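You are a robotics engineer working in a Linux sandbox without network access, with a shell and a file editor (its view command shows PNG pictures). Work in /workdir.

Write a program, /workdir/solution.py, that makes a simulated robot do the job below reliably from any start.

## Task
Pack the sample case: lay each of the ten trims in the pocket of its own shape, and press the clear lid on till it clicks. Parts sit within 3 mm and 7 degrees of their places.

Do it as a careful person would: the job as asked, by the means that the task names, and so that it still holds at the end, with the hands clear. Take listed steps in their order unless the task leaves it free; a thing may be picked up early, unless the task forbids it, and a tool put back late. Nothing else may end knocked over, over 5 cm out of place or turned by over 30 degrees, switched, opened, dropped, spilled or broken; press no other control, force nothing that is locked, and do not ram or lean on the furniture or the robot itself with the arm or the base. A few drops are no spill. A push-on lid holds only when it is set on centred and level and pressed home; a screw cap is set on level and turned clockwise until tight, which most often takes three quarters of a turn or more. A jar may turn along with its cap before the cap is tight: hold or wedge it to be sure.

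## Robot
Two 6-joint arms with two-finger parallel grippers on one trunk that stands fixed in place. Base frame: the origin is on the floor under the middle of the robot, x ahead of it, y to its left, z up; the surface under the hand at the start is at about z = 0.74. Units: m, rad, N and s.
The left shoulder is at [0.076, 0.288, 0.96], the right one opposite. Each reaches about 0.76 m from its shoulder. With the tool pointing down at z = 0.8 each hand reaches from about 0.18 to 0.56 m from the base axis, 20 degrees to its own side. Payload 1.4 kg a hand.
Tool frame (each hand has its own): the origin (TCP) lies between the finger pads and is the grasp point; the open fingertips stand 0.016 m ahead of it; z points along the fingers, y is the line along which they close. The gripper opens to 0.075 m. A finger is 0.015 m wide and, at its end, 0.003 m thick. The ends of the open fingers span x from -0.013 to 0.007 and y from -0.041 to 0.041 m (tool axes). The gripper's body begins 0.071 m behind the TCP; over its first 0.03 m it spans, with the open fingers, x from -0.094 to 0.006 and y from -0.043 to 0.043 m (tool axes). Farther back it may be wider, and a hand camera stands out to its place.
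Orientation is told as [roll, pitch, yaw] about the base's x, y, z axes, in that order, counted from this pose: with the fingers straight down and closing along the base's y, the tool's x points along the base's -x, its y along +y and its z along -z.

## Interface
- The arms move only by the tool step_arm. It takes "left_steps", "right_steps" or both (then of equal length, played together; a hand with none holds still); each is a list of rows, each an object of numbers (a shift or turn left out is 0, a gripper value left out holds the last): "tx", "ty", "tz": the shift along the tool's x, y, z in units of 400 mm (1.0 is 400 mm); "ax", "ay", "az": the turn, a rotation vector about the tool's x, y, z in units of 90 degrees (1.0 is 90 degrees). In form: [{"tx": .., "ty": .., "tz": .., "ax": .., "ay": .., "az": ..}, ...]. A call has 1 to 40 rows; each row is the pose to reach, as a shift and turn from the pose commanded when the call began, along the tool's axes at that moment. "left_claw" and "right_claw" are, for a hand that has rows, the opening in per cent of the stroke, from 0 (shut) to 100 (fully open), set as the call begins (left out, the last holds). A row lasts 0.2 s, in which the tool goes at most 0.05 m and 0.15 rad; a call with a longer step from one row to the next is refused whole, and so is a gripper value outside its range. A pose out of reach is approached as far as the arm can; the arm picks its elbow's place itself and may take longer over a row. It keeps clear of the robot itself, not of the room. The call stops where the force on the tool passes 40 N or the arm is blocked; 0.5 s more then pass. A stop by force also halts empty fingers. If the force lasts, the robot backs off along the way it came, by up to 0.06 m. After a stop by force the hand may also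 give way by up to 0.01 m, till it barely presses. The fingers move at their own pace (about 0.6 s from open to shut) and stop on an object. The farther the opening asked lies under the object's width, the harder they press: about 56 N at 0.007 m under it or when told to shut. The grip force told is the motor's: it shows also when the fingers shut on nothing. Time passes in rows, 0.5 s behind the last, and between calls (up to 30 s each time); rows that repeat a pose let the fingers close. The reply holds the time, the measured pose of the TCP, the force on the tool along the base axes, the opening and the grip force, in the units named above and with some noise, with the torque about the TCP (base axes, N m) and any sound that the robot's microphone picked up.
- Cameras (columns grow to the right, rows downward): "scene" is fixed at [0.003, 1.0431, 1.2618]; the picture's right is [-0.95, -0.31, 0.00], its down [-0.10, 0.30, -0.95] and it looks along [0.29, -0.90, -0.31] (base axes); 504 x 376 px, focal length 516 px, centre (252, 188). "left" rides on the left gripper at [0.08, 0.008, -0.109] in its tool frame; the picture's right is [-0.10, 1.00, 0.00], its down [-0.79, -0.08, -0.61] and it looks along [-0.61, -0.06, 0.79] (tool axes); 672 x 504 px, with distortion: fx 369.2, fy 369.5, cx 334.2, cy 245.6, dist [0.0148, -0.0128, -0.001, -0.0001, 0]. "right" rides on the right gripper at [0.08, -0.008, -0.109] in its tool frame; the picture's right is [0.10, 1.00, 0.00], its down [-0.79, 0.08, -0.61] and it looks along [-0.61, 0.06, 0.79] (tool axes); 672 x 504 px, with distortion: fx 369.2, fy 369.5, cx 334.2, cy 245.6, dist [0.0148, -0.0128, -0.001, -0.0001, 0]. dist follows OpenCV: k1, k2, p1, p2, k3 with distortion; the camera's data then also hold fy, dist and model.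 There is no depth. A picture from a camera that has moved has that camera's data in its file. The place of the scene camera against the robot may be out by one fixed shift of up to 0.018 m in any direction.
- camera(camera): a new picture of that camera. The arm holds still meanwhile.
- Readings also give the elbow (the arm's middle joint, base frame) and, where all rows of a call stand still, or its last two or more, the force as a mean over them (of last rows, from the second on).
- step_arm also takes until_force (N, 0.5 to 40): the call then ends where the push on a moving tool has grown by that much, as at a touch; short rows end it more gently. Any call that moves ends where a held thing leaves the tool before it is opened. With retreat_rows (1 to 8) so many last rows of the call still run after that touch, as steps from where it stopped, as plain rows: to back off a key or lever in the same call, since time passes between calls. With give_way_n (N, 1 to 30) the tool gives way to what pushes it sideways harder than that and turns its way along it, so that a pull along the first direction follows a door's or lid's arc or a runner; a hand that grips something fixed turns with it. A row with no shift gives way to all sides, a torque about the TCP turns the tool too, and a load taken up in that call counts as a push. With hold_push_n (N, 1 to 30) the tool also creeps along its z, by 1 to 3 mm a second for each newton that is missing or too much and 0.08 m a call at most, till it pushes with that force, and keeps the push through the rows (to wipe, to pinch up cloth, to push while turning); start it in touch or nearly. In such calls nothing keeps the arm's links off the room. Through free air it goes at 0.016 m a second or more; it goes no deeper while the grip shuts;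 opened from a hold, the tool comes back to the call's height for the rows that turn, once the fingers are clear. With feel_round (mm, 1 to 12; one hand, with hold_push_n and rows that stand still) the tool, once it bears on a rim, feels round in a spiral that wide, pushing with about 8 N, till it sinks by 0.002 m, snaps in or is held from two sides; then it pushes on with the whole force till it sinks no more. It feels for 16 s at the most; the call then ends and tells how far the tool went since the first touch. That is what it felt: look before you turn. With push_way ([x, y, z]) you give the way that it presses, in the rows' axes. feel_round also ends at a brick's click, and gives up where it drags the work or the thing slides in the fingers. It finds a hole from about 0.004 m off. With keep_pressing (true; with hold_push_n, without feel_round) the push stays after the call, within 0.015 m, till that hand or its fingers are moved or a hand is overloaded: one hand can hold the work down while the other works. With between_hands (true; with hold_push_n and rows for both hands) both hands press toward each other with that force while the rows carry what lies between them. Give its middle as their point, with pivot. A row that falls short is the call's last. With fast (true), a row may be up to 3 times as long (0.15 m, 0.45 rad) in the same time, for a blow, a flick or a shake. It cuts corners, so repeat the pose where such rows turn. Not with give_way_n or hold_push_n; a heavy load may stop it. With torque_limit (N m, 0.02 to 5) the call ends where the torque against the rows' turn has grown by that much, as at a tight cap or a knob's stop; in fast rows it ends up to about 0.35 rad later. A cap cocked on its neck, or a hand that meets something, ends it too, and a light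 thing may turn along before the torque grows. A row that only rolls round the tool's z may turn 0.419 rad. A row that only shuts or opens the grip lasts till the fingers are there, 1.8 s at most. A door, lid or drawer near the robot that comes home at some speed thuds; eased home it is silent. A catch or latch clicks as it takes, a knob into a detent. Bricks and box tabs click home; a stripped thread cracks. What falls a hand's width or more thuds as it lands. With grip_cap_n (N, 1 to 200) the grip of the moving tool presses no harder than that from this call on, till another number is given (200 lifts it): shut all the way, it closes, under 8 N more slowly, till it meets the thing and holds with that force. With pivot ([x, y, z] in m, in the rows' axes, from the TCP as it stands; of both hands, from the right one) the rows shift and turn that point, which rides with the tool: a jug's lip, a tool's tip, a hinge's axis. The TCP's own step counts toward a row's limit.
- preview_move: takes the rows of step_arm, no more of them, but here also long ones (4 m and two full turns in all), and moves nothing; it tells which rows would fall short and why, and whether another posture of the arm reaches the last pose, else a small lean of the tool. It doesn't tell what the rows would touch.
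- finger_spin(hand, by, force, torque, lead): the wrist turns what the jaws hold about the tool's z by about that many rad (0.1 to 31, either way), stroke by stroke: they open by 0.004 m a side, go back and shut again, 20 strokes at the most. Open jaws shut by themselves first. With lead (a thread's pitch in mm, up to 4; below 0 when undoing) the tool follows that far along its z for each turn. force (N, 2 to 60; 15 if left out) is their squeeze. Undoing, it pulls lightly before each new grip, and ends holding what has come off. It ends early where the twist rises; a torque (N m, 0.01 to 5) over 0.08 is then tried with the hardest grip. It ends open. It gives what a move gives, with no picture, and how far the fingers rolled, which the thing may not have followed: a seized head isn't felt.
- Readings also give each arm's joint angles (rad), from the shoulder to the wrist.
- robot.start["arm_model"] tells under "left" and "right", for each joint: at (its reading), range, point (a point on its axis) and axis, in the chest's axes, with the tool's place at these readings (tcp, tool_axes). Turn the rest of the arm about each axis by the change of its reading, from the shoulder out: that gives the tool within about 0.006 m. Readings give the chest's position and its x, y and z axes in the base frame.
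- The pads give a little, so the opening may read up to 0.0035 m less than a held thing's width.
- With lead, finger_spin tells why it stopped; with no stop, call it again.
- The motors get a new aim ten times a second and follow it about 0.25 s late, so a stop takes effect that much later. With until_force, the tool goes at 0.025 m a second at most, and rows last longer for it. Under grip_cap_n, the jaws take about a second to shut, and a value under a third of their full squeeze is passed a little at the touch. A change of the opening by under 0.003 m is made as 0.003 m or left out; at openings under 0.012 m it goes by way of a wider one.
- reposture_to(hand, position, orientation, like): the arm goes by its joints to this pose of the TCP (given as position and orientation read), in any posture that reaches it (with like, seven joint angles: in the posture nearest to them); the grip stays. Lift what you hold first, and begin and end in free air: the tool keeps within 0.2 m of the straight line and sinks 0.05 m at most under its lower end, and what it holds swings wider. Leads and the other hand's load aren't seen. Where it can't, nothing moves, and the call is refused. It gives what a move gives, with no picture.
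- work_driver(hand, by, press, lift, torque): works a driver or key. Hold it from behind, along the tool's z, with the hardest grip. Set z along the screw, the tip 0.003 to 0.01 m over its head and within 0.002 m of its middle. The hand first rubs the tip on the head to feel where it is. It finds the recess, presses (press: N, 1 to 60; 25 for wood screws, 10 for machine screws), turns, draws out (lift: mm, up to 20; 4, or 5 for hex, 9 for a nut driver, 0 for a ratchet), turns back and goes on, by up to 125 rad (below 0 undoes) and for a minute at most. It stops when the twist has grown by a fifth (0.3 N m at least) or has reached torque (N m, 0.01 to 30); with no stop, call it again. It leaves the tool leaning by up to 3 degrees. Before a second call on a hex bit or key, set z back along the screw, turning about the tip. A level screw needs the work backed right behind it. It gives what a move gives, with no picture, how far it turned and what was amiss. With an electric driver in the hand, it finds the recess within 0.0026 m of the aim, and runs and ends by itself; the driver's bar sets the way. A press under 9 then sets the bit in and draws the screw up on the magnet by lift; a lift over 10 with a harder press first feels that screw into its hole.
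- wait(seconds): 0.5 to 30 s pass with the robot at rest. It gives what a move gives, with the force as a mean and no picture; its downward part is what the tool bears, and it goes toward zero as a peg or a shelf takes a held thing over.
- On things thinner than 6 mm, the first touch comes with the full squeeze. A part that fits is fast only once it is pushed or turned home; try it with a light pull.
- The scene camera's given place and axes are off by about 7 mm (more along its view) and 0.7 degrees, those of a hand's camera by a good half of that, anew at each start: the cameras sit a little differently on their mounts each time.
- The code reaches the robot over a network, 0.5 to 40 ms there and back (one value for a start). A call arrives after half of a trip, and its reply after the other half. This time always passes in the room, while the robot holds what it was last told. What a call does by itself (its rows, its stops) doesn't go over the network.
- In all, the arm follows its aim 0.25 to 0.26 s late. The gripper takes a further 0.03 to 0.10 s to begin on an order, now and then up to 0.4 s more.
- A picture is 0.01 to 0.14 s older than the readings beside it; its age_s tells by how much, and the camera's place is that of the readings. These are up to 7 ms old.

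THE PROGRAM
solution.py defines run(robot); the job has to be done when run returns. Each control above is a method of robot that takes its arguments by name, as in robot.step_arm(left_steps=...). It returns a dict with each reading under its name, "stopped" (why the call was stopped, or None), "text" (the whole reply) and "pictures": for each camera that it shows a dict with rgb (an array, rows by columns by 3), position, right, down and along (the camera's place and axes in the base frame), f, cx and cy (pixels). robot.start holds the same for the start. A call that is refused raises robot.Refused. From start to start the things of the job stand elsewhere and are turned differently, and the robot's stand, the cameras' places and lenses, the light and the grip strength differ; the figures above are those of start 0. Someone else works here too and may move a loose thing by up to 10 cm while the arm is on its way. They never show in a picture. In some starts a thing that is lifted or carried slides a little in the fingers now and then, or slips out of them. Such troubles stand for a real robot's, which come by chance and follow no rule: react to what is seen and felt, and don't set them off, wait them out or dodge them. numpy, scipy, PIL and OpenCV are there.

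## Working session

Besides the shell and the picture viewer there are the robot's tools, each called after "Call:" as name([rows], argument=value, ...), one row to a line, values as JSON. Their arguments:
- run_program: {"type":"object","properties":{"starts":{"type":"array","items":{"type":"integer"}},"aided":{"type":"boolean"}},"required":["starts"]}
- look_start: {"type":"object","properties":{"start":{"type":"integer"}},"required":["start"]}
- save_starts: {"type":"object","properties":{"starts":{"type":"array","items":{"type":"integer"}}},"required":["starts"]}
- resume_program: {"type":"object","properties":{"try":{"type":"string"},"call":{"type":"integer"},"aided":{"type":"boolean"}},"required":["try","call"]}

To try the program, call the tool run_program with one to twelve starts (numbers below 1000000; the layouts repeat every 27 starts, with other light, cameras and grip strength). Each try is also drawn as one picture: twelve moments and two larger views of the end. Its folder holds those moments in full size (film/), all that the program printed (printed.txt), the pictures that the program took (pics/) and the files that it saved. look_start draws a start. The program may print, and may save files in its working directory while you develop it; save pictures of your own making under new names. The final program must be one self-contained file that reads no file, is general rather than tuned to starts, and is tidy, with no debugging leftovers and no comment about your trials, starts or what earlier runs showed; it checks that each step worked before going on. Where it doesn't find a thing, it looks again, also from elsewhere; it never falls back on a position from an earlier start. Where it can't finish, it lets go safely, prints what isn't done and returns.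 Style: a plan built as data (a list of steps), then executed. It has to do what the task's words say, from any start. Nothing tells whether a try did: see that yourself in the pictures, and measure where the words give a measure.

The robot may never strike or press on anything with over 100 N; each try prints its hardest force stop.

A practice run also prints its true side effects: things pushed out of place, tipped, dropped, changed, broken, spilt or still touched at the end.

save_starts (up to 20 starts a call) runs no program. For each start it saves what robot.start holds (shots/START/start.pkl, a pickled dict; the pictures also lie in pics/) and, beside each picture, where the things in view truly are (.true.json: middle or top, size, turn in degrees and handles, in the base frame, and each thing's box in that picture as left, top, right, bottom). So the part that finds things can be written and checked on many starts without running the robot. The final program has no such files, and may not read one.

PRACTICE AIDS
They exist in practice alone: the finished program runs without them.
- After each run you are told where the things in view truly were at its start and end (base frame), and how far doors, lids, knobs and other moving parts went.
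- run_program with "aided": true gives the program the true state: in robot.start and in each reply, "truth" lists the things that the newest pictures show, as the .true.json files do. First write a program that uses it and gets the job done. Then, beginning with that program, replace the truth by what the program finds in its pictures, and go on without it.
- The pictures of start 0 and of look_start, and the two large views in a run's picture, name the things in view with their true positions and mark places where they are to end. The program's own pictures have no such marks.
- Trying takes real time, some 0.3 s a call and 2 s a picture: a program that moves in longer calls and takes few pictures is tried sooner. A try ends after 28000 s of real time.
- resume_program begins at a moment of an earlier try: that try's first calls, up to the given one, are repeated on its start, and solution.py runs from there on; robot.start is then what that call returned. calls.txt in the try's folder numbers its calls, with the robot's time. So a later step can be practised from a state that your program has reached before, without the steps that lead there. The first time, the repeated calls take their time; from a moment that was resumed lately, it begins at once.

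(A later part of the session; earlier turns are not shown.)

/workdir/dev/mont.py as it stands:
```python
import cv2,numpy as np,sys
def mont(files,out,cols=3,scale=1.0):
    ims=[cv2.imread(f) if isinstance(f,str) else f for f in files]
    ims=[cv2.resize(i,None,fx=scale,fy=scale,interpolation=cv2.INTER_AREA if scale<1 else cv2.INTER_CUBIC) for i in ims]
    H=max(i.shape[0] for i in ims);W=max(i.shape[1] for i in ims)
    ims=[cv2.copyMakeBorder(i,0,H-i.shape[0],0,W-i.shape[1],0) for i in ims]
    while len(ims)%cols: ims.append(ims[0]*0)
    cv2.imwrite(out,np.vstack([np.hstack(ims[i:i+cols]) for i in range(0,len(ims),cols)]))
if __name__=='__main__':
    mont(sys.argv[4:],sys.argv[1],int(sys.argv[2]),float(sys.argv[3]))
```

View /workdir/out/m.png

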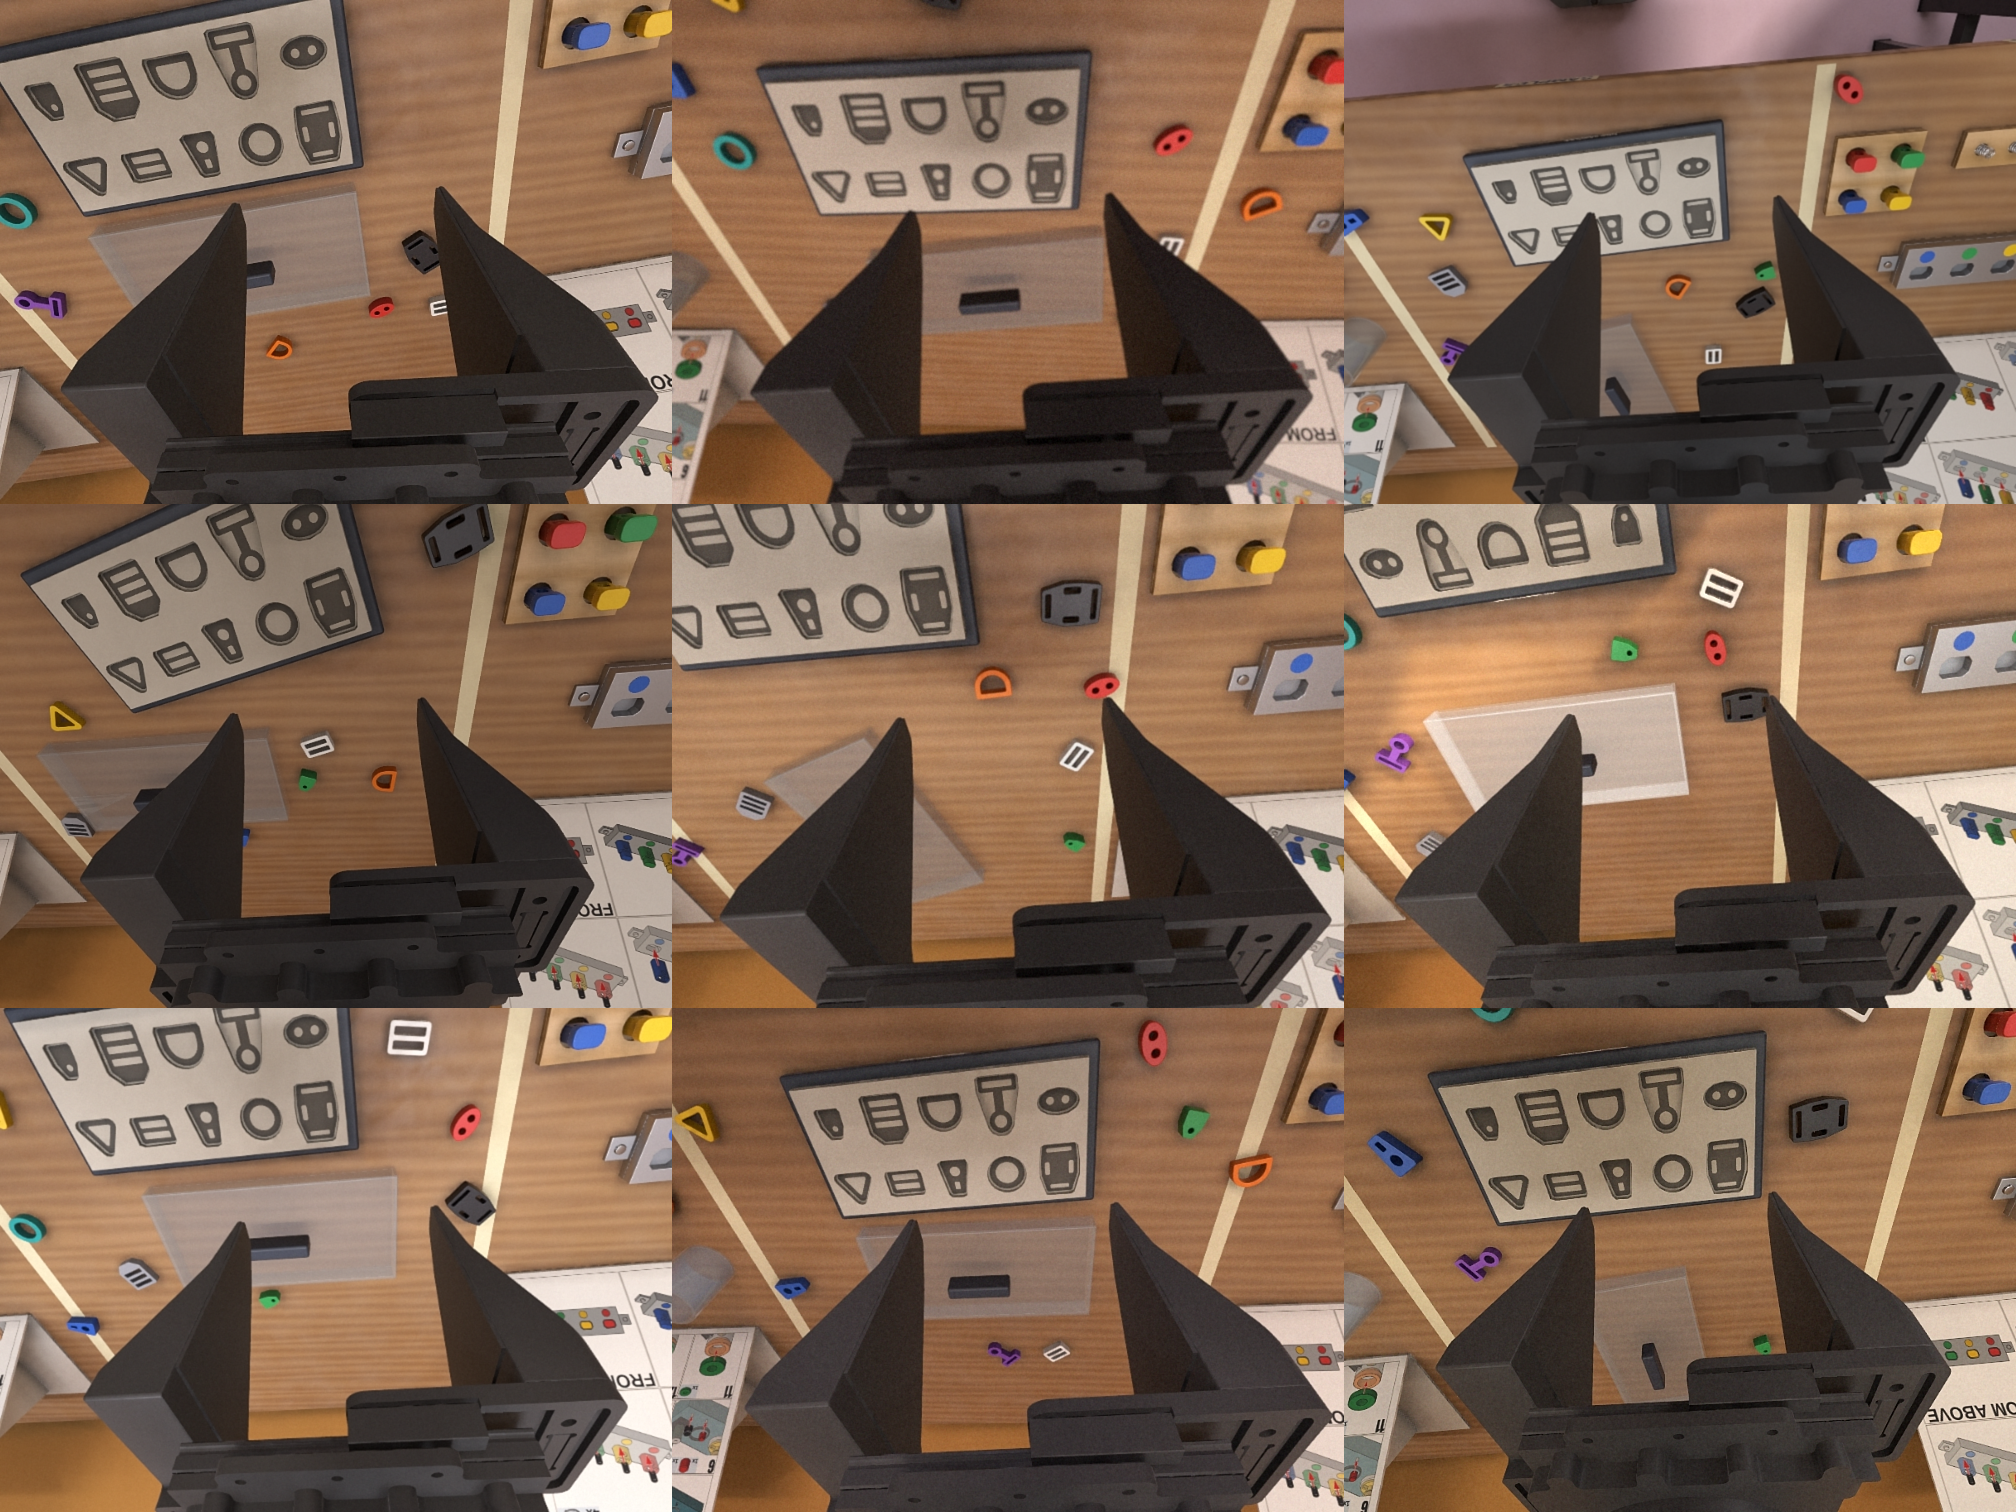

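```bash
cd /workdir; python3 -c "
import cv2
a=cv2.imread('shots/0/pics/000_left.png')[0:230,0:380]
cv2.imwrite('out/m.png',cv2.resize(a,None,fx=4,fy=4,interpolation=cv2.INTER_CUBIC))
"; python3 dev/mont.py out/m2.png 3 1.3 shots/{0,1,4,6,7,18}/pics/000_scene.png
```

```text
(no output)
```

View /workdir/out/m.png

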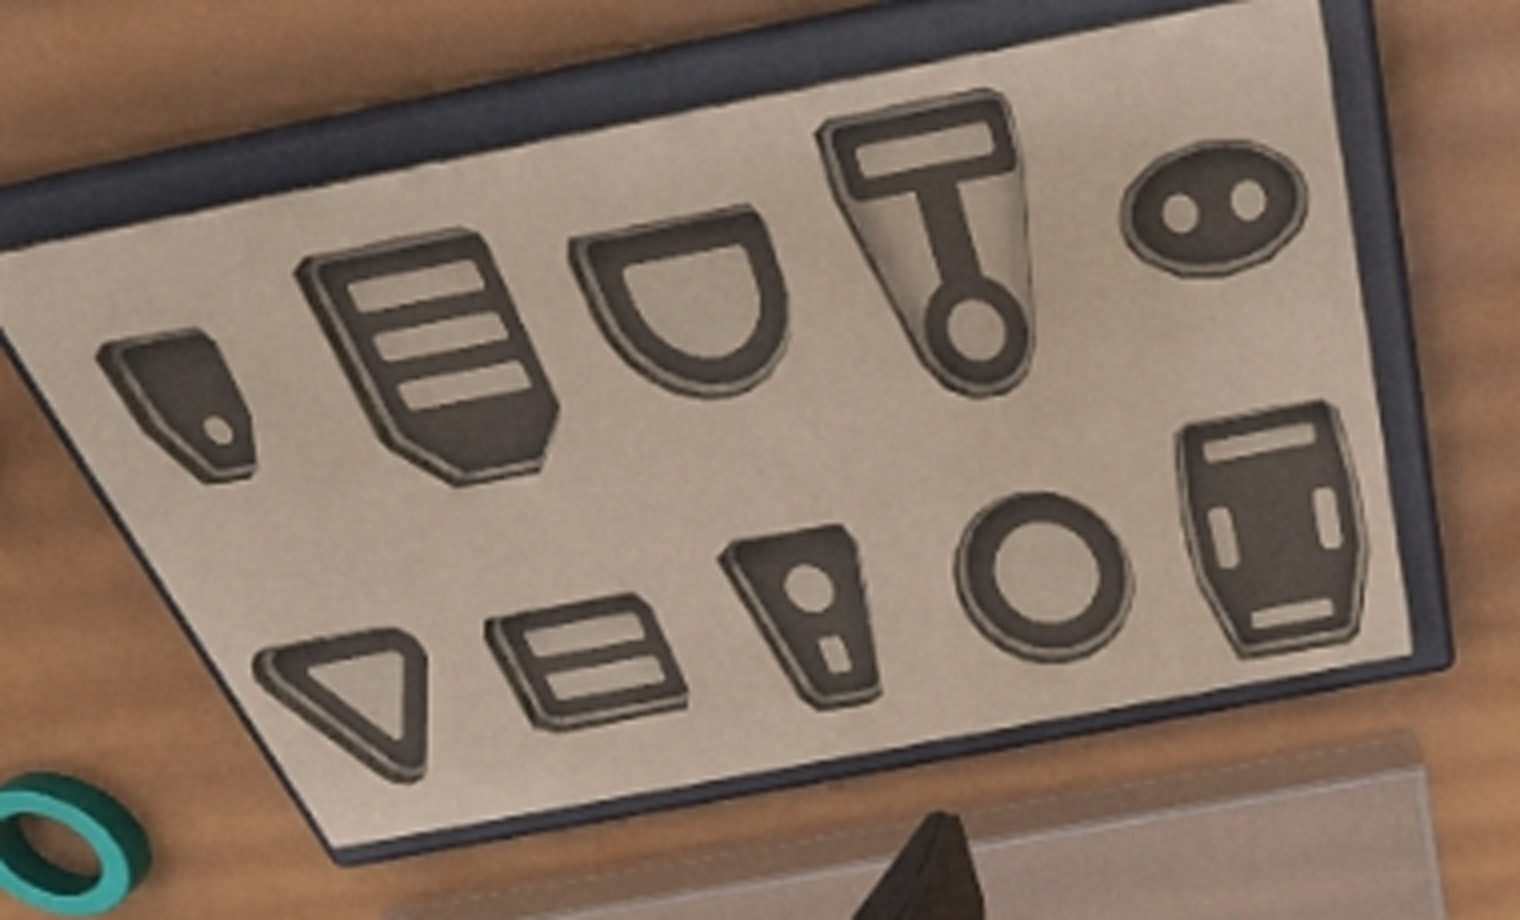

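View /workdir/out/m2.png

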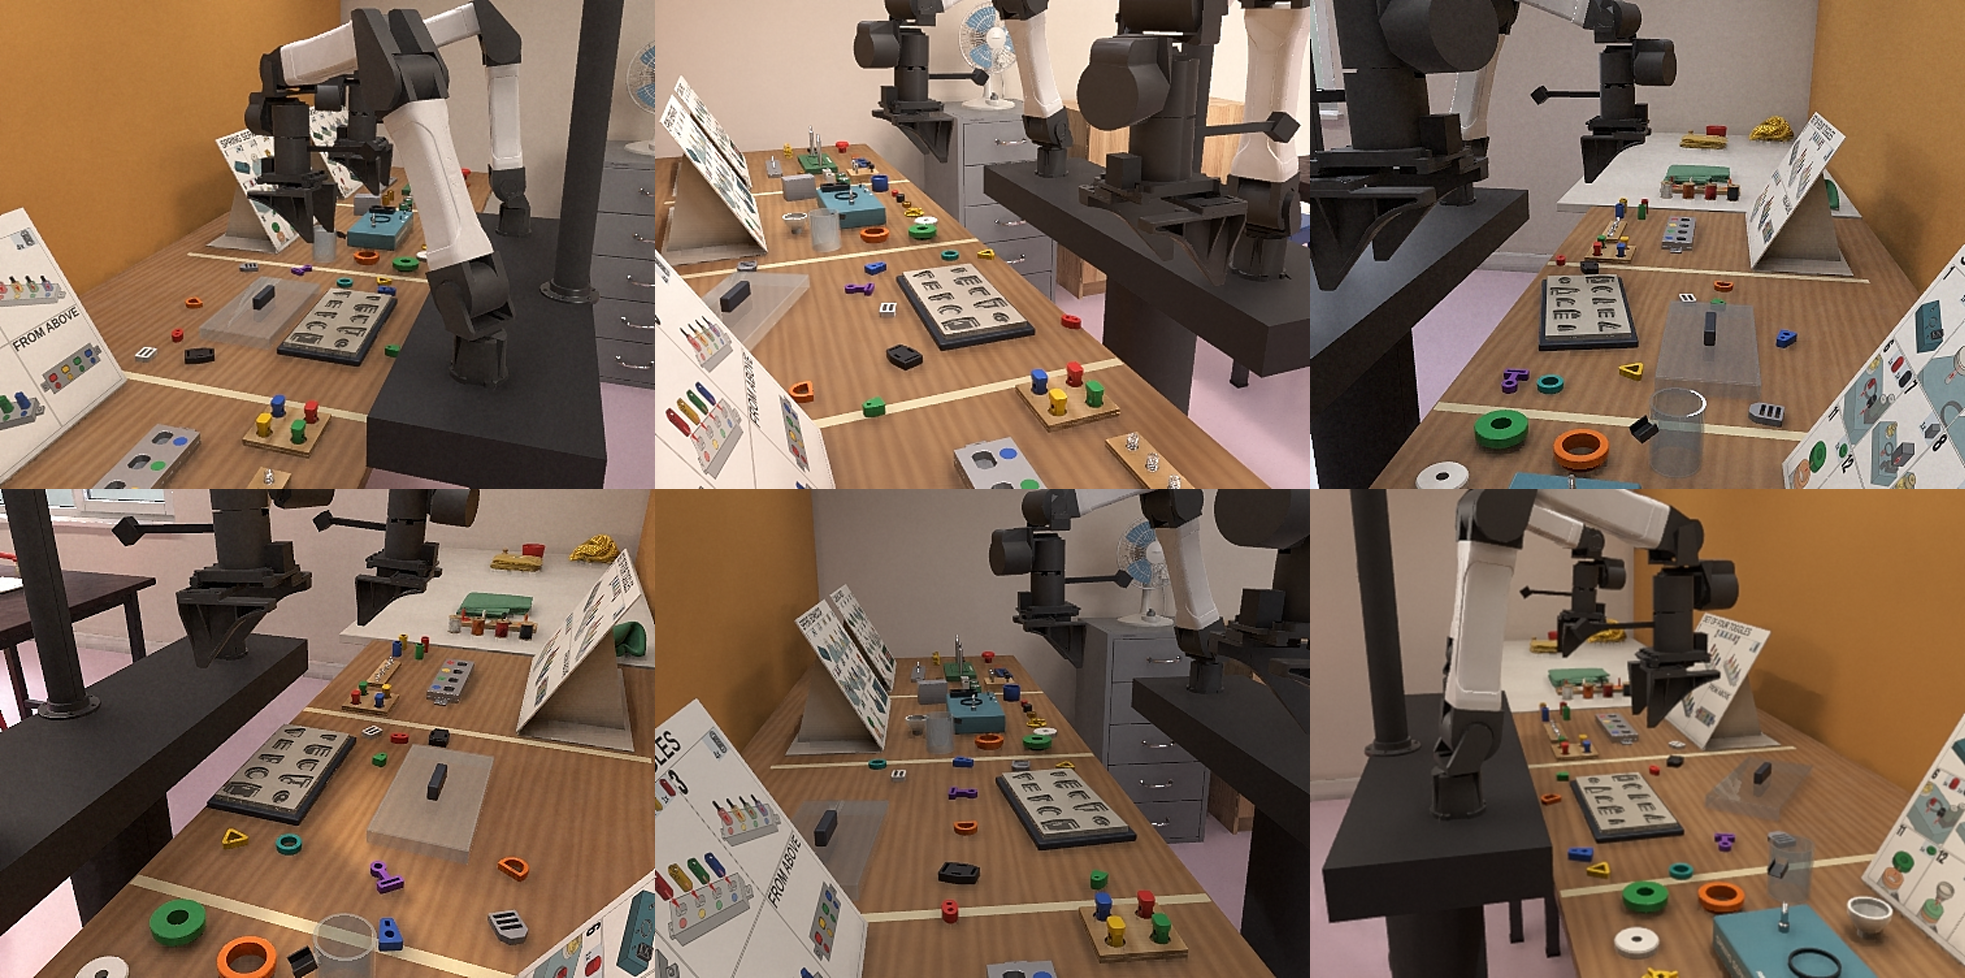

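Call:
look_start(start=7)

```text
time: 0.0
left_position: [0.2775, 0.441, 1.003]
left_orientation: [0.009, 0.012, 0.012]
left_contact_force: [-0.3, 0.6, 0.1]
left_torque: [-0.01, 0.01, 0.04]
left_width: 0.0751
left_grasp_force: 0.2
left_joint angles: [-0.489, 0.105, 0.0, 1.627, 1.417, 1.585, -0.476]
left_elbow: [0.102, 0.3221, 1.223]
right_position: [0.3539, -0.172, 0.9581]
right_orientation: [0.014, 0.002, 0.014]
right_contact_force: [-0.1, 0.0, -0.1]
right_torque: [0.0, -0.02, 0.0]
right_width: 0.0751
right_grasp_force: 0.0
right_joint angles: [0.358, 0.344, 0.0, 1.51, 1.286, 1.557, 0.344]
right_elbow: [0.162, -0.262, 1.2089]
chest position: [0.0, -0.0, 0.9599]
chest axes: [[1.0, -0.0002, 0.0], [0.0002, 1.0, 0.0], [0.0, 0.0, 1.0]]
pictures: runs/003_start7/pics/000_scene.png, runs/003_start7/pics/000_right.png, runs/003_start7/pics/000_left.png
```

```bash
cd /workdir; python3 dev/mont.py out/m.png 2 1.4 runs/003_start7/pics/000_{scene,right,left}.png; ls runs runs/*
```

```text
runs:
003_start7

runs/003_start7:
pics
```

View /workdir/out/m.png

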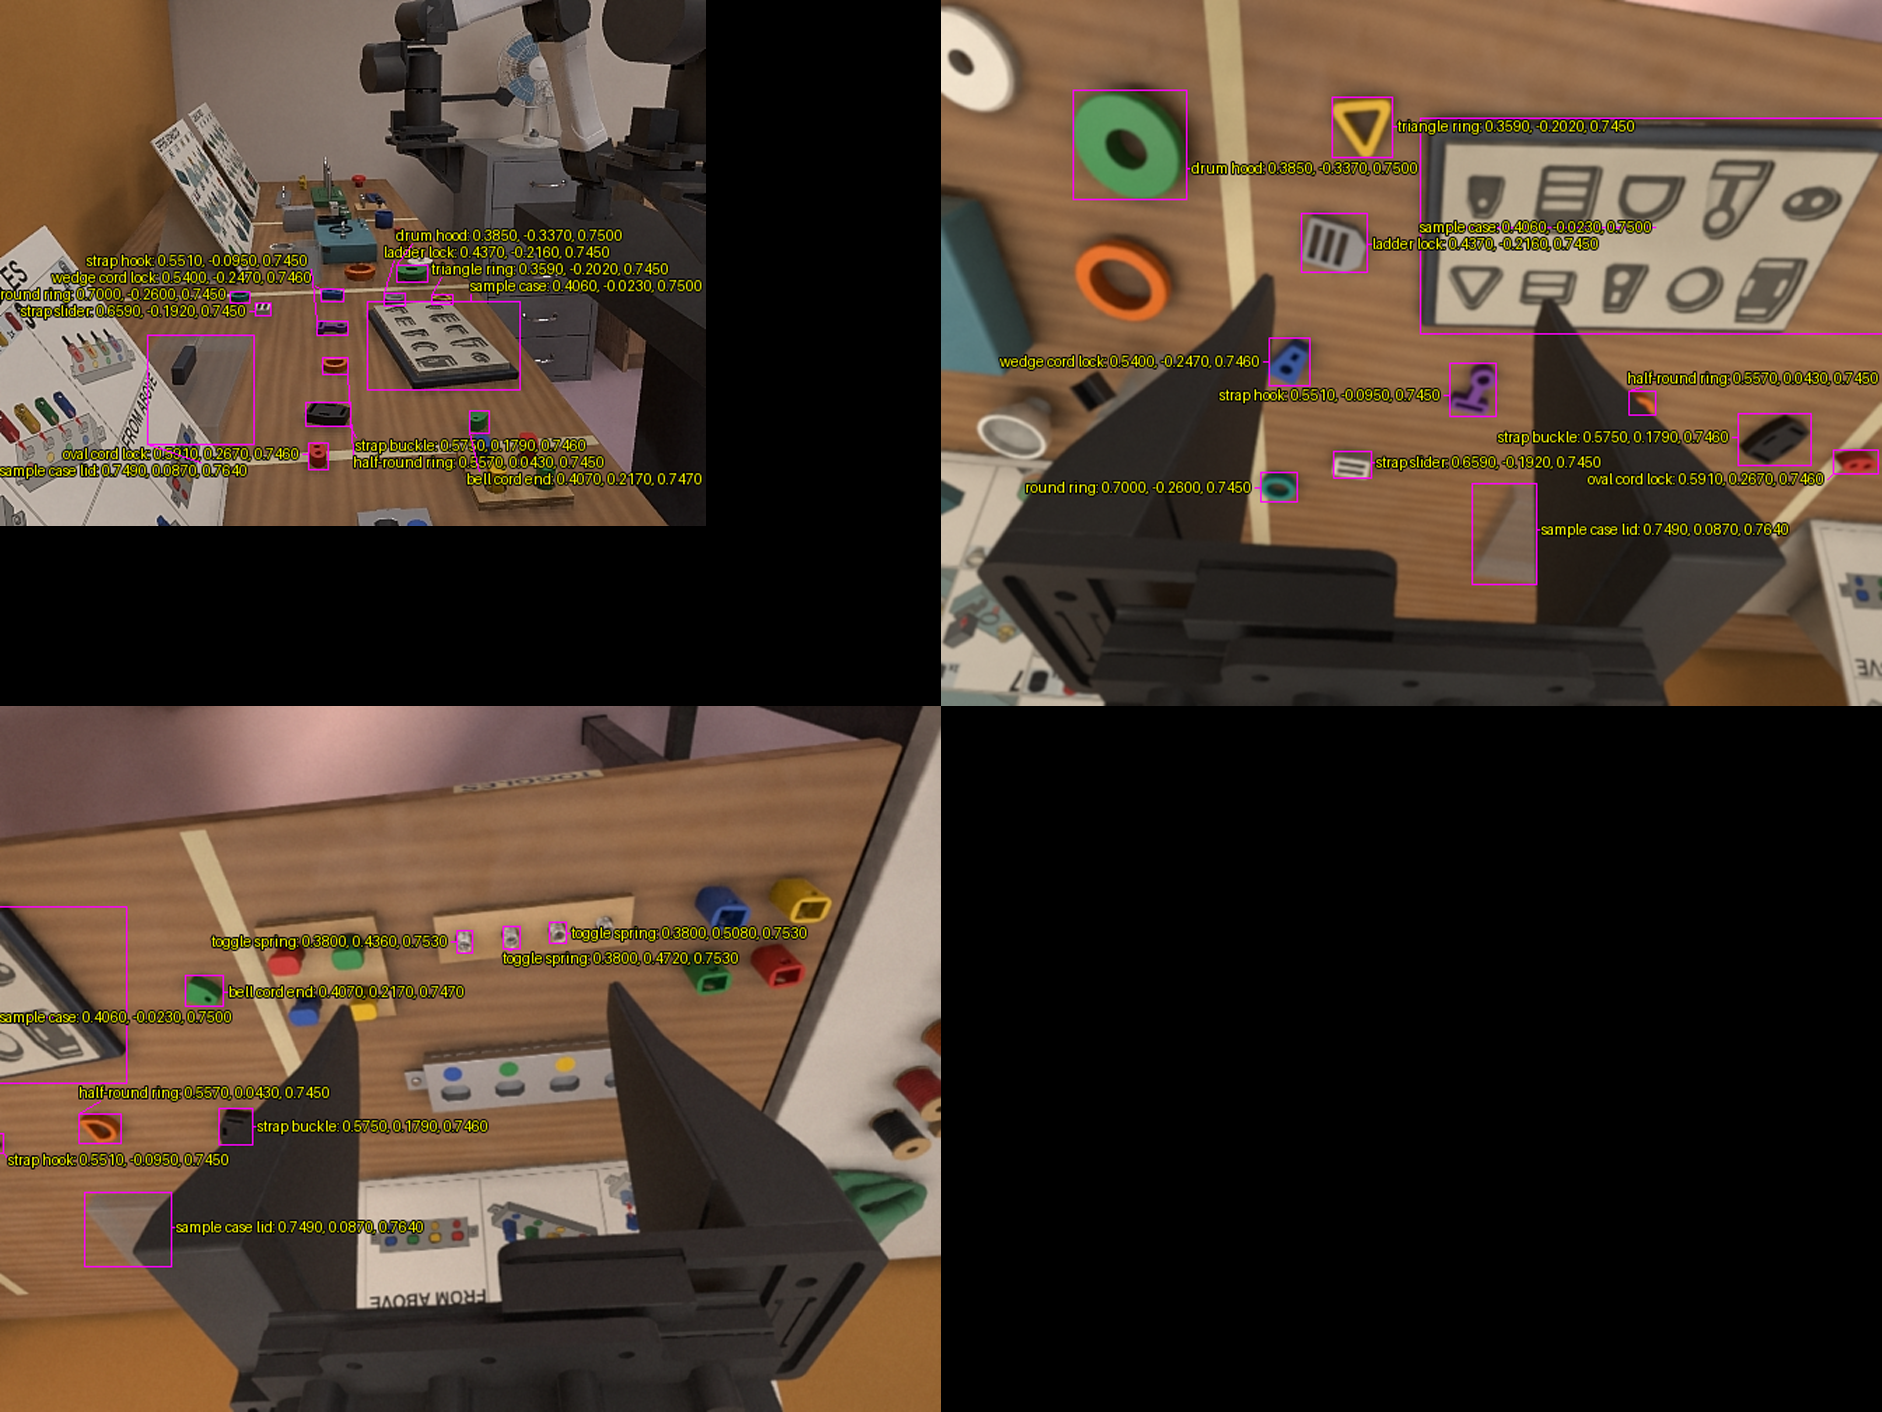

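```bash
cd /workdir
cat > /tmp/k.py <<'E'
import pickle,numpy as np
from scipy.spatial.transform import Rotation as Ro
np.set_printoptions(precision=4,suppress=True)
def rot(a,t): return Ro.from_rotvec(np.array(a)/np.linalg.norm(a)*t).as_matrix()
for s in (0,1,7):
  d=pickle.load(open(f'shots/{s}/start.pkl','rb'))
  for h in ('left','right'):
    m=d['arm_model'][h]
    P=np.array(m['point']);A=np.array(m['axis']);q=np.array(m['at']);tcp=np.array(m['tcp']);T=np.array(m['tool_axes']).T
    goal=np.array([0,0,0,np.pi/2,np.pi/2,np.pi/2,0])
    for i in (0,1,3,4,5,6):
        R=rot(A[i],goal[i]-q[i]);p=P[i].copy()
        for j in range(i+1,7): P[j]=p+R@(P[j]-p);A[j]=R@A[j]
        tcp=p+R@(tcp-p);T=R@T
    print(s,h);print(np.c_[P,A][[0,1,3,4,5,6]]);print(tcp,T.T.ravel())
E
python3 /tmp/k.py
cat > /tmp/r.py <<'E'
import json,glob,numpy as np
for s in range(27):
    T={}
    for f in glob.glob(f'shots/{s}/pics/*.true.json'):
        for t in json.load(open(f))['things']: T[t['name']]=t
    o=[]
    for n,t in T.items():
        if any(k in n for k in['strap','cord','ladder','round ring','triangle','lid']):
            r=min(np.hypot(t['centre'][0]-.06,t['centre'][1]-y) for y in(.3,-.3))
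            if r>.56:o.append((round(r,3),n.split()[0] if 'case' not in n else 'LID%d'%t['yaw']))
    print(s,' '.join('%s:%.3f'%(n,r) for r,n in sorted(o,reverse=True)))
E
python3 /tmp/r.py
```

```text
0 left
[[ 0.06    0.3    -0.0409  0.      0.     -1.    ]
 [ 0.08    0.2999 -0.     -0.0001  1.      0.    ]
 [ 0.08    0.2999  0.264  -0.0001  1.      0.    ]
 [ 0.325   0.3     0.324  -0.0001  1.      0.    ]
 [ 0.3645  0.3     0.25    0.9999  0.     -0.0001]
 [ 0.325   0.3     0.2147  0.0001 -0.0001  1.    ]]
[0.281  0.3    0.0837] [-1.     -0.      0.     -0.0001  1.      0.0001 -0.0001  0.0001 -1.    ]
0 right
[[ 0.06   -0.3    -0.0409  0.      0.      1.    ]
 [ 0.08   -0.3     0.     -0.0001  1.      0.    ]
 [ 0.08   -0.3     0.264  -0.0001  1.     -0.    ]
 [ 0.325  -0.3     0.324  -0.0001  1.     -0.    ]
 [ 0.3645 -0.3     0.25   -1.     -0.0001  0.0001]
 [ 0.3251 -0.3     0.2147 -0.      0.0001 -1.    ]]
[ 0.281  -0.2999  0.0837] [-1.      0.      0.      0.      1.     -0.     -0.      0.0001 -1.    ]
1 left
[[ 0.06    0.3    -0.0409  0.      0.     -1.    ]
 [ 0.08    0.3     0.      0.0001  1.      0.    ]
 [ 0.08    0.3     0.264   0.0001  1.     -0.    ]
 [ 0.325   0.2999  0.324   0.0001  1.      0.    ]
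 [ 0.3645  0.3     0.25    1.      0.      0.    ]
 [ 0.325   0.3     0.2147 -0.0001  0.      1.    ]]
[0.281  0.2999 0.0837] [-1.     -0.     -0.     -0.0001  1.     -0.0001  0.0001 -0.     -1.    ]
1 right
[[ 0.06   -0.3    -0.0409  0.      0.      1.    ]
 [ 0.08   -0.3    -0.     -0.0001  1.      0.    ]
 [ 0.08   -0.3     0.264  -0.0001  1.      0.    ]
 [ 0.325  -0.2999  0.324  -0.0001  1.      0.    ]
 [ 0.3646 -0.3     0.25   -1.     -0.0001 -0.0001]
 [ 0.325  -0.3     0.2147  0.0002  0.     -1.    ]]
[ 0.2811 -0.3     0.0837] [-1.      0.0001 -0.0001  0.      1.     -0.      0.0002  0.     -1.    ]
7 left
[[ 0.06    0.3    -0.0409  0.      0.     -1.    ]
 [ 0.08    0.3     0.     -0.0001  1.      0.    ]
 [ 0.08    0.3     0.264  -0.0001  1.     -0.    ]
 [ 0.325   0.3     0.324  -0.0001  1.     -0.    ]
 [ 0.3645  0.3     0.25    1.      0.0001  0.0001]
 [ 0.325   0.3     0.2147 -0.0001 -0.      1.    ]]
[0.281  0.3    0.0837] [-1.     -0.     -0.0001 -0.      1.     -0.      0.0001  0.     -1.    ]
7 right
[[ 0.06   -0.3    -0.0409  0.      0.      1.    ]
 [ 0.08   -0.3     0.      0.0001  1.      0.    ]
 [ 0.08   -0.3     0.264   0.0001  1.      0.    ]
 [ 0.325  -0.3     0.324   0.0001  1.      0.    ]
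 [ 0.3646 -0.3     0.2499 -1.0001  0.0001  0.0001]
 [ 0.325  -0.3001  0.2147 -0.0001  0.0001 -1.    ]]
[ 0.281  -0.3     0.0837] [-1.      0.0001  0.0001  0.0001  1.      0.0001 -0.0001  0.0001 -1.    ]
0 half-round:0.642 ladder:0.561
1 LID62:0.686 ladder:0.624 half-round:0.594
2 strap:0.646 ladder:0.606 bell:0.566
3 LID12:0.713 strap:0.629 strap:0.582
4 wedge:0.674 ladder:0.580 LID-90:0.567
5 LID-160:0.594 bell:0.581 strap:0.563
6 half-round:0.631 ladder:0.592
7 LID-96:0.721 round:0.641 strap:0.609
8 
9 strap:0.637 strap:0.616 ladder:0.602
10 triangle:0.629 LID-175:0.604 ladder:0.581 bell:0.581
11 bell:0.727 strap:0.690 ladder:0.677 LID-87:0.600
12 ladder:0.663
13 LID98:0.676 strap:0.649
14 oval:0.601 LID79:0.576 ladder:0.566
15 strap:0.697 bell:0.662 LID14:0.645
16 ladder:0.700 strap:0.632 oval:0.575
17 LID0:0.655 ladder:0.578 strap:0.575
18 LID49:0.608
19 strap:0.650
20 LID-20:0.626 wedge:0.575
21 LID32:0.611
22 round:0.688 strap:0.676 wedge:0.663 ladder:0.606
23 strap:0.661 LID85:0.651 ladder:0.567
24 strap:0.715 LID13:0.656 strap:0.639
25 strap:0.664 round:0.590
26 ladder:0.646 strap:0.619 LID-90:0.564
```

```bash
cd /workdir; mkdir -p src; cat > src/geom.py <<'E'
import math
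import time
from dataclasses import dataclass, field

import cv2
import numpy as np
from scipy.spatial.transform import Rotation

# ---------------------------------------------------------------- geometry

DOWN = np.diag([-1.0, 1.0, -1.0])


def rot(v):
    return cv2.Rodrigues(np.asarray(v, float).reshape(3, 1))[0]


def rotvec(R):
    return Rotation.from_matrix(R).as_rotvec()


def rx(a):
    c, s = math.cos(a), math.sin(a)
    return np.array([[1, 0, 0], [0, c, -s], [0, s, c]])


def ry(a):
    c, s = math.cos(a), math.sin(a)
    return np.array([[c, 0, s], [0, 1, 0], [-s, 0, c]])


def rz(a):
    c, s = math.cos(a), math.sin(a)
    return np.array([[c, -s, 0], [s, c, 0], [0, 0, 1]])


def pose(R=None, p=(0, 0, 0)):
    T = np.eye(4)
    if R is not None:
        T[:3, :3] = R
    T[:3, 3] = p
    return T


def shift(x=0.0, y=0.0, z=0.0):
    return pose(None, (x, y, z))


def inv(T):
    return pose(T[:3, :3].T, -T[:3, :3].T @ T[:3, 3])


def apply(T, P):
    return np.asarray(P) @ T[:3, :3].T + T[:3, 3]


def twist(v):
    """Pose from a shift and a rotation vector."""
    return pose(rot(v[3:6]), v[:3])


def untwist(T):
    return np.r_[T[:3, 3], rotvec(T[:3, :3])]


def wrap(a):
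    return (a + math.pi) % (2 * math.pi) - math.pi


def yaw_of(T):
    return math.atan2(T[1, 0], T[0, 0])


def tilt_of(T):
    return math.acos(min(1.0, abs(T[2, 2])))


def flat(x, y, z, yaw):
    return pose(rz(yaw), (x, y, z))


def blend(A, B, s):
    turn = rotvec(A[:3, :3].T @ B[:3, :3])
    return pose(A[:3, :3] @ rot(turn * s), A[:3, 3] + s * (B[:3, 3] - A[:3, 3]))


# -------------------------------------------------------------- kinematics
# Joint vector: base turn, shoulder, elbow, wrist pitch, wrist swing, roll;
# all zero with the upper arm upright, the forearm level and the tool down.

SIDE = {"left": 1.0, "right": -1.0}
BASE_X, BASE_Y, SHOULDER_R, SHOULDER_Z = 0.06, 0.3, 0.02, 0.96
UPPER, FORE_X, FORE_Z, WRIST, HAND_X, HAND_Z = 0.264, 0.245, 0.06, 0.074, 0.044, 0.1663
FORE, FORE_ANGLE = math.hypot(FORE_X, FORE_Z), math.atan2(FORE_X, FORE_Z)
JOINT_LOW = np.array([-2.5, -1.536, -1.536, -3.107, -1.536, -2.059])
JOINT_HIGH = np.array([2.5, 2.059, 1.483, -0.035, 1.536, 2.059])


def joints_from_reading(side, angles):
    q, s, h = angles, SIDE[side], math.pi / 2
    return np.array([-s * q[0], q[1], q[3] - h, q[4] - h, s * (q[5] - h), s * q[6]])


def chain(side, q):
    """Tool pose, and a point on each joint's axis with that axis."""
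    R1 = rz(q[0])
    p1 = np.array([BASE_X, BASE_Y * SIDE[side], SHOULDER_Z])
    p2 = p1 + R1[:, 0] * SHOULDER_R
    p3 = p2 + (R1 @ ry(q[1]))[:, 2] * UPPER
    p4 = p3 + R1 @ ry(q[1] + q[2]) @ (FORE_X, 0, FORE_Z)
    R4 = R1 @ ry(q[1] + q[2] + q[3])
    p5 = p4 - R4[:, 2] * WRIST
    R5 = R4 @ rx(q[4])
    R = R5 @ rz(q[5]) @ DOWN
    axes = np.array([R1[:, 2], R1[:, 1], R1[:, 1], R1[:, 1], R4[:, 0], R5[:, 2]])
    return pose(R, p5 + R @ (HAND_X, 0, HAND_Z)), np.array([p1, p2, p3, p4, p5, p5]), axes


def forward(side, q):
    return chain(side, q)[0]


def inverse(side, T, margin=0.0):
    """Joints for a tool pose, or None where it is out of reach."""
    w = T[:3, 3] - T[:3, :3] @ (HAND_X, 0, HAND_Z) - (BASE_X, BASE_Y * SIDE[side], SHOULDER_Z)
    turn = math.atan2(w[1], w[0])
    M = rz(-turn) @ T[:3, :3] @ DOWN
    pitch = math.atan2(M[0, 2], M[2, 2])
    swing = -math.asin(max(-1.0, min(1.0, M[1, 2])))
    roll = math.atan2(M[1, 0], M[1, 1])
    r = math.hypot(w[0], w[1]) - SHOULDER_R + WRIST * math.sin(pitch)
    z = w[2] + WRIST * math.cos(pitch)
    c = (r * r + z * z - UPPER ** 2 - FORE ** 2) / (2 * UPPER * FORE)
    if abs(c) > 1:
        return None
    bend = math.acos(c)
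    shoulder = math.atan2(r, z) - math.atan2(FORE * math.sin(bend), UPPER + FORE * math.cos(bend))
    elbow = bend - FORE_ANGLE
    q = np.array([turn, shoulder, elbow, pitch - shoulder - elbow, swing, roll])
    if np.any(q < JOINT_LOW + margin) or np.any(q > JOINT_HIGH - margin):
        return None
    return q


def tool_pose(x, y, z, yaw=0.0, lean=0.0):
    """Fingers down, turned by yaw, and leaning forward about their closing line."""
    return pose(rz(yaw) @ ry(-lean) @ DOWN, (x, y, z))


def read_pose(reply, side):
    R = Rotation.from_euler("xyz", reply[side + "_orientation"]).as_matrix() @ DOWN
    return pose(R, reply[side + "_position"])


def camera_pose(picture):
    R = np.array([picture["right"], picture["down"], picture["along"]], float).T
    u, _, vt = np.linalg.svd(R)
    return pose(u @ vt, picture["position"])
E
cat > src/exp_base.py <<'E'

import pickle
class Rec:
    def __init__(s, robot):
        s.r = robot; s.log = [('start', {}, robot.start, {})]
        s.last = robot.start
        s.cmd = {h: read_pose(robot.start, h) for h in SIDE}
    def call(s, name, note=None, **kw):
        try:
            r = getattr(s.r, name)(**kw)
        except s.r.Refused as e:
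            print('REFUSED', name, e); return None
        if 'left_position' in r: s.last = r
        s.log.append((name, kw, r, dict(note=note, cmd={h: s.cmd[h].copy() for h in SIDE})))
        return r
    def save(s):
        pickle.dump(s.log, open('log.pkl', 'wb'))
    def rows(s, h, Ts):
        out = []
        for T in Ts:
            v = untwist(inv(s.cmd[h]) @ T)
            out.append(dict(zip(('tx','ty','tz','ax','ay','az'), [float(x) for x in np.r_[v[:3]/.4, v[3:]/(math.pi/2)]])))
        return out
    def go(s, h, T, hold=1, step=.03, astep=.12, note=None, **kw):
        A = s.cmd[h]; v = untwist(inv(A) @ T)
        n = max(1, int(math.ceil(max(np.linalg.norm(v[:3])/step, np.linalg.norm(v[3:])/astep))))
        Ts = [blend(A, T, (i+1)/n) for i in range(n)] + [T]*hold
        rows = s.rows(h, Ts); s.cmd[h] = T
        r = s.call('step_arm', note=note, **{h+'_steps': rows}, **kw)
        if r is None: s.cmd[h] = A
        elif r['stopped']: print('STOP', r['stopped'])
        return r
    def q(s, h): return joints_from_reading(h, s.last[h+'_joint angles'])
E
cat > /tmp/e1.py <<'E'
def run(robot):
    np.set_printoptions(precision=4, suppress=True, linewidth=200)
    s = Rec(robot)
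    for h in SIDE:
        print(untwist(inv(forward(h, s.q(h))) @ read_pose(s.last, h)), inverse(h, read_pose(s.last, h)), s.q(h))
    r = s.go('right', tool_pose(.28, -.42, .97))
    print(r['text']); print(r.keys())
    h = 'left'
    r = s.call('preview_move', left_steps=[{'tz': 0.01}]); print(r)
    r = s.call('preview_move', left_steps=[{'tx': -1.0}]); print(r)
    def show():
        print('err', untwist(inv(s.cmd[h]) @ read_pose(s.last, h))*1000, 'dq', (inverse(h, read_pose(s.last, h))-inverse(h, s.cmd[h]))*1000, s.last[h+'_contact_force'], s.last['time'])
    for T in [tool_pose(.36, .0, .93), tool_pose(.36, 0, .86), tool_pose(.33, .06, .82), tool_pose(.33, -.06, .82), tool_pose(.33, -.01, .88, 0, -.4), tool_pose(.33,-.01,.84,-1.5), tool_pose(.33,-.01,.84,.8), tool_pose(.38,.05,.84,0,.5)]:
        s.go(h, T); show()
        s.call('wait', seconds=1); show()
        r = s.call('camera', camera=h)
    print(r['text']); print(r.keys())
    s.go(h, tool_pose(.36, 0, .86)); show()
    for d in [(0,0,.002)]*5+[(0,0,-.002)]*8+[(.002,0,0)]*6+[(-.002,0,0)]*6:
        s.go(h, shift(*d) @ s.cmd[h]); print(d, end=' '); show()
    s.save()
E
cat src/geom.py src/exp_base.py /tmp/e1.py > solution.py
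```

```text
(no output)
```

Call:
run_program(starts=[0], aided=true)

```text
start 0: the program crashed; ended at 15 s after 16 calls; force stops 0; side effects: none; picture: runs/004_start0/film.png
truly, at the start (base frame, m): sample case middle [0.33, -0.01, 0.75], turned -90.0 degrees; strap buckle middle [0.515, 0.177, 0.746], turned 119.0 degrees; round ring middle [0.385, -0.207, 0.745], turned 162.0 degrees; wedge cord lock middle [0.29, -0.184, 0.746], turned 99.0 degrees; strap slider middle [0.602, 0.2, 0.745], turned -86.0 degrees; triangle ring middle [0.314, -0.24, 0.745], turned -133.0 degrees; oval cord lock middle [0.587, 0.124, 0.746], turned 111.0 degrees; strap hook middle [0.495, -0.252, 0.745], turned 153.0 degrees; half-round ring middle [0.634, -0.012, 0.745], turned -41.0 degrees; ladder lock middle [0.616, -0.229, 0.745], turned -61.0 degrees; bell cord end middle [0.219, 0.065, 0.747], turned -86.0 degrees; sample case lid middle [0.484, -0.016, 0.764], turned -90.0 degrees; drum hood middle [0.285, -0.337, 0.75], turned -90.0 degrees; baffle ring middle [0.38, -0.36, 0.749], turned -90.0 degrees; separator drum middle [0.471, -0.358, 0.776], turned -140.0 degrees; blue toggle button middle [0.324, 0.301, 0.759], turned -90.0 degrees
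truly, at the end (base frame, m): sample case middle [0.33, -0.01, 0.75], turned -90.0 degrees; strap buckle middle [0.515, 0.177, 0.746], turned 119.0 degrees; round ring middle [0.385, -0.207, 0.745], turned 162.0 degrees; wedge cord lock middle [0.29, -0.184, 0.746], turned 99.0 degrees; strap slider middle [0.602, 0.2, 0.745], turned -86.0 degrees; triangle ring middle [0.314, -0.24, 0.745], turned -133.0 degrees; oval cord lock middle [0.587, 0.124, 0.746], turned 111.0 degrees; strap hook middle [0.495, -0.252, 0.745], turned 153.0 degrees; half-round ring middle [0.634, -0.012, 0.745], turned -41.0 degrees; ladder lock middle [0.616, -0.229, 0.745], turned -61.0 degrees; bell cord end middle [0.219, 0.065, 0.747], turned -86.0 degrees; sample case lid middle [0.484, -0.016, 0.764], turned -90.0 degrees; floor disc middle [0.252, -0.423, 0.745], turned -90.0 degrees; drum hood middle [0.285, -0.337, 0.75], turned -90.0 degrees; rotor middle [0.258, -0.501, 0.747], turned -70.0 degrees; baffle ring middle [0.38, -0.36, 0.749], turned -90.0 degrees
, 'foot_top_z': [0.74, 0.788]}, {'name': 'floor disc', 'centre': [0.252, -0.423, 0.745], 'size': [0.051, 0.051, 0.01], 'yaw': -90.0, 'tilt': 0, 'foot_top_z': [0.74, 0.75]}, {'name': 'drum hood', 'centre': [0.285, -0.337, 0.75], 'size': [0.059, 0.059, 0.02], 'yaw': -90.0, 'tilt': 0, 'foot_top_z': [0.74, 0.76]}, {'name': 'baffle ring', 'centre': [0.38, -0.36, 0.749], 'size': [0.059, 0.059, 0.018], 'yaw': -90.0, 'tilt': 0, 'foot_top_z': [0.74, 0.758]}, {'name': 'separator base', 'centre': [0.395, -0.555, 0.779], 'size': [0.22, 0.12, 0.078], 'yaw': -90.0, 'tilt': 0, 'foot_top_z': [0.74, 0.817]}], 'pictures': {}}
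err [ -3.1      3.6     -2.2      4.0719 -15.9819   9.0318] dq [  7.0936 -17.6217  19.0559 -16.241    7.2638 -16.1794] [-3.4, 3.0, -1.5] 3.7
err [ -2.4      4.1     -2.4      2.054  -11.9909   9.0119] dq [  7.3122 -16.5228  17.0088 -10.9472   6.2099 -16.3567] [-2.9, 2.7, -1.5] 5.2
err [ -2.8      2.6     -8.6      0.035  -10.       6.9999] dq [  5.4442 -12.5164 -14.3663  19.2647   6.4783 -12.4689] [1.0, -0.9, 1.1] 6.5
err [ -3.2      2.1     -8.3      2.049  -13.9929   7.0139] dq [  4.7941 -14.3403 -10.6404  13.0247   7.5536 -11.8532] [0.9, -1.9, 1.1] 8.0
err [  5.1      1.5      7.7    -30.8419  26.1836 -11.5954] dq [ -7.2865  30.4767 -11.0509  20.2161   8.0835  19.0437] [2.3, -2.7, -1.6] 9.3
err [  4.       0.8      7.8    -27.8937  21.1384  -9.705 ] dq [ -7.494   30.0486 -11.0849  14.8829   8.9061  17.3507] [2.9, -3.5, -1.1] 10.8
err [ -2.8      0.1     -5.8     17.1252 -20.8972  12.1778] dq [  2.3122 -27.7185  24.3744 -23.3346   4.2672 -14.5477] [-4.1, 3.8, 0.9] 12.3
err [ -2.       1.3     -6.1     12.0986 -17.9336  11.1076] dq [  2.3808 -28.3357  24.6995 -17.3131   5.3959 -13.5453] [-3.5, 5.0, 0.8] 13.8
Traceback (most recent call last):
  File "solution.py", line 205, in run
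    s.go(h, T); show()
                ~~~~^^
  File "solution.py", line 203, in show
    print('err', untwist(inv(s.cmd[h]) @ read_pose(s.last, h))*1000, 'dq', (inverse(h, read_pose(s.last, h))-inverse(h, s.cmd[h]))*1000, s.last[h+'_contact_force'], s.last['time'])
                                                                            ~~~~~~~~~~~~~~~~~~~~~~~~~~~~~~~~^~~~~~~~~~~~~~~~~~~~~
TypeError: unsupported operand type(s) for -: 'float' and 'NoneType'
```

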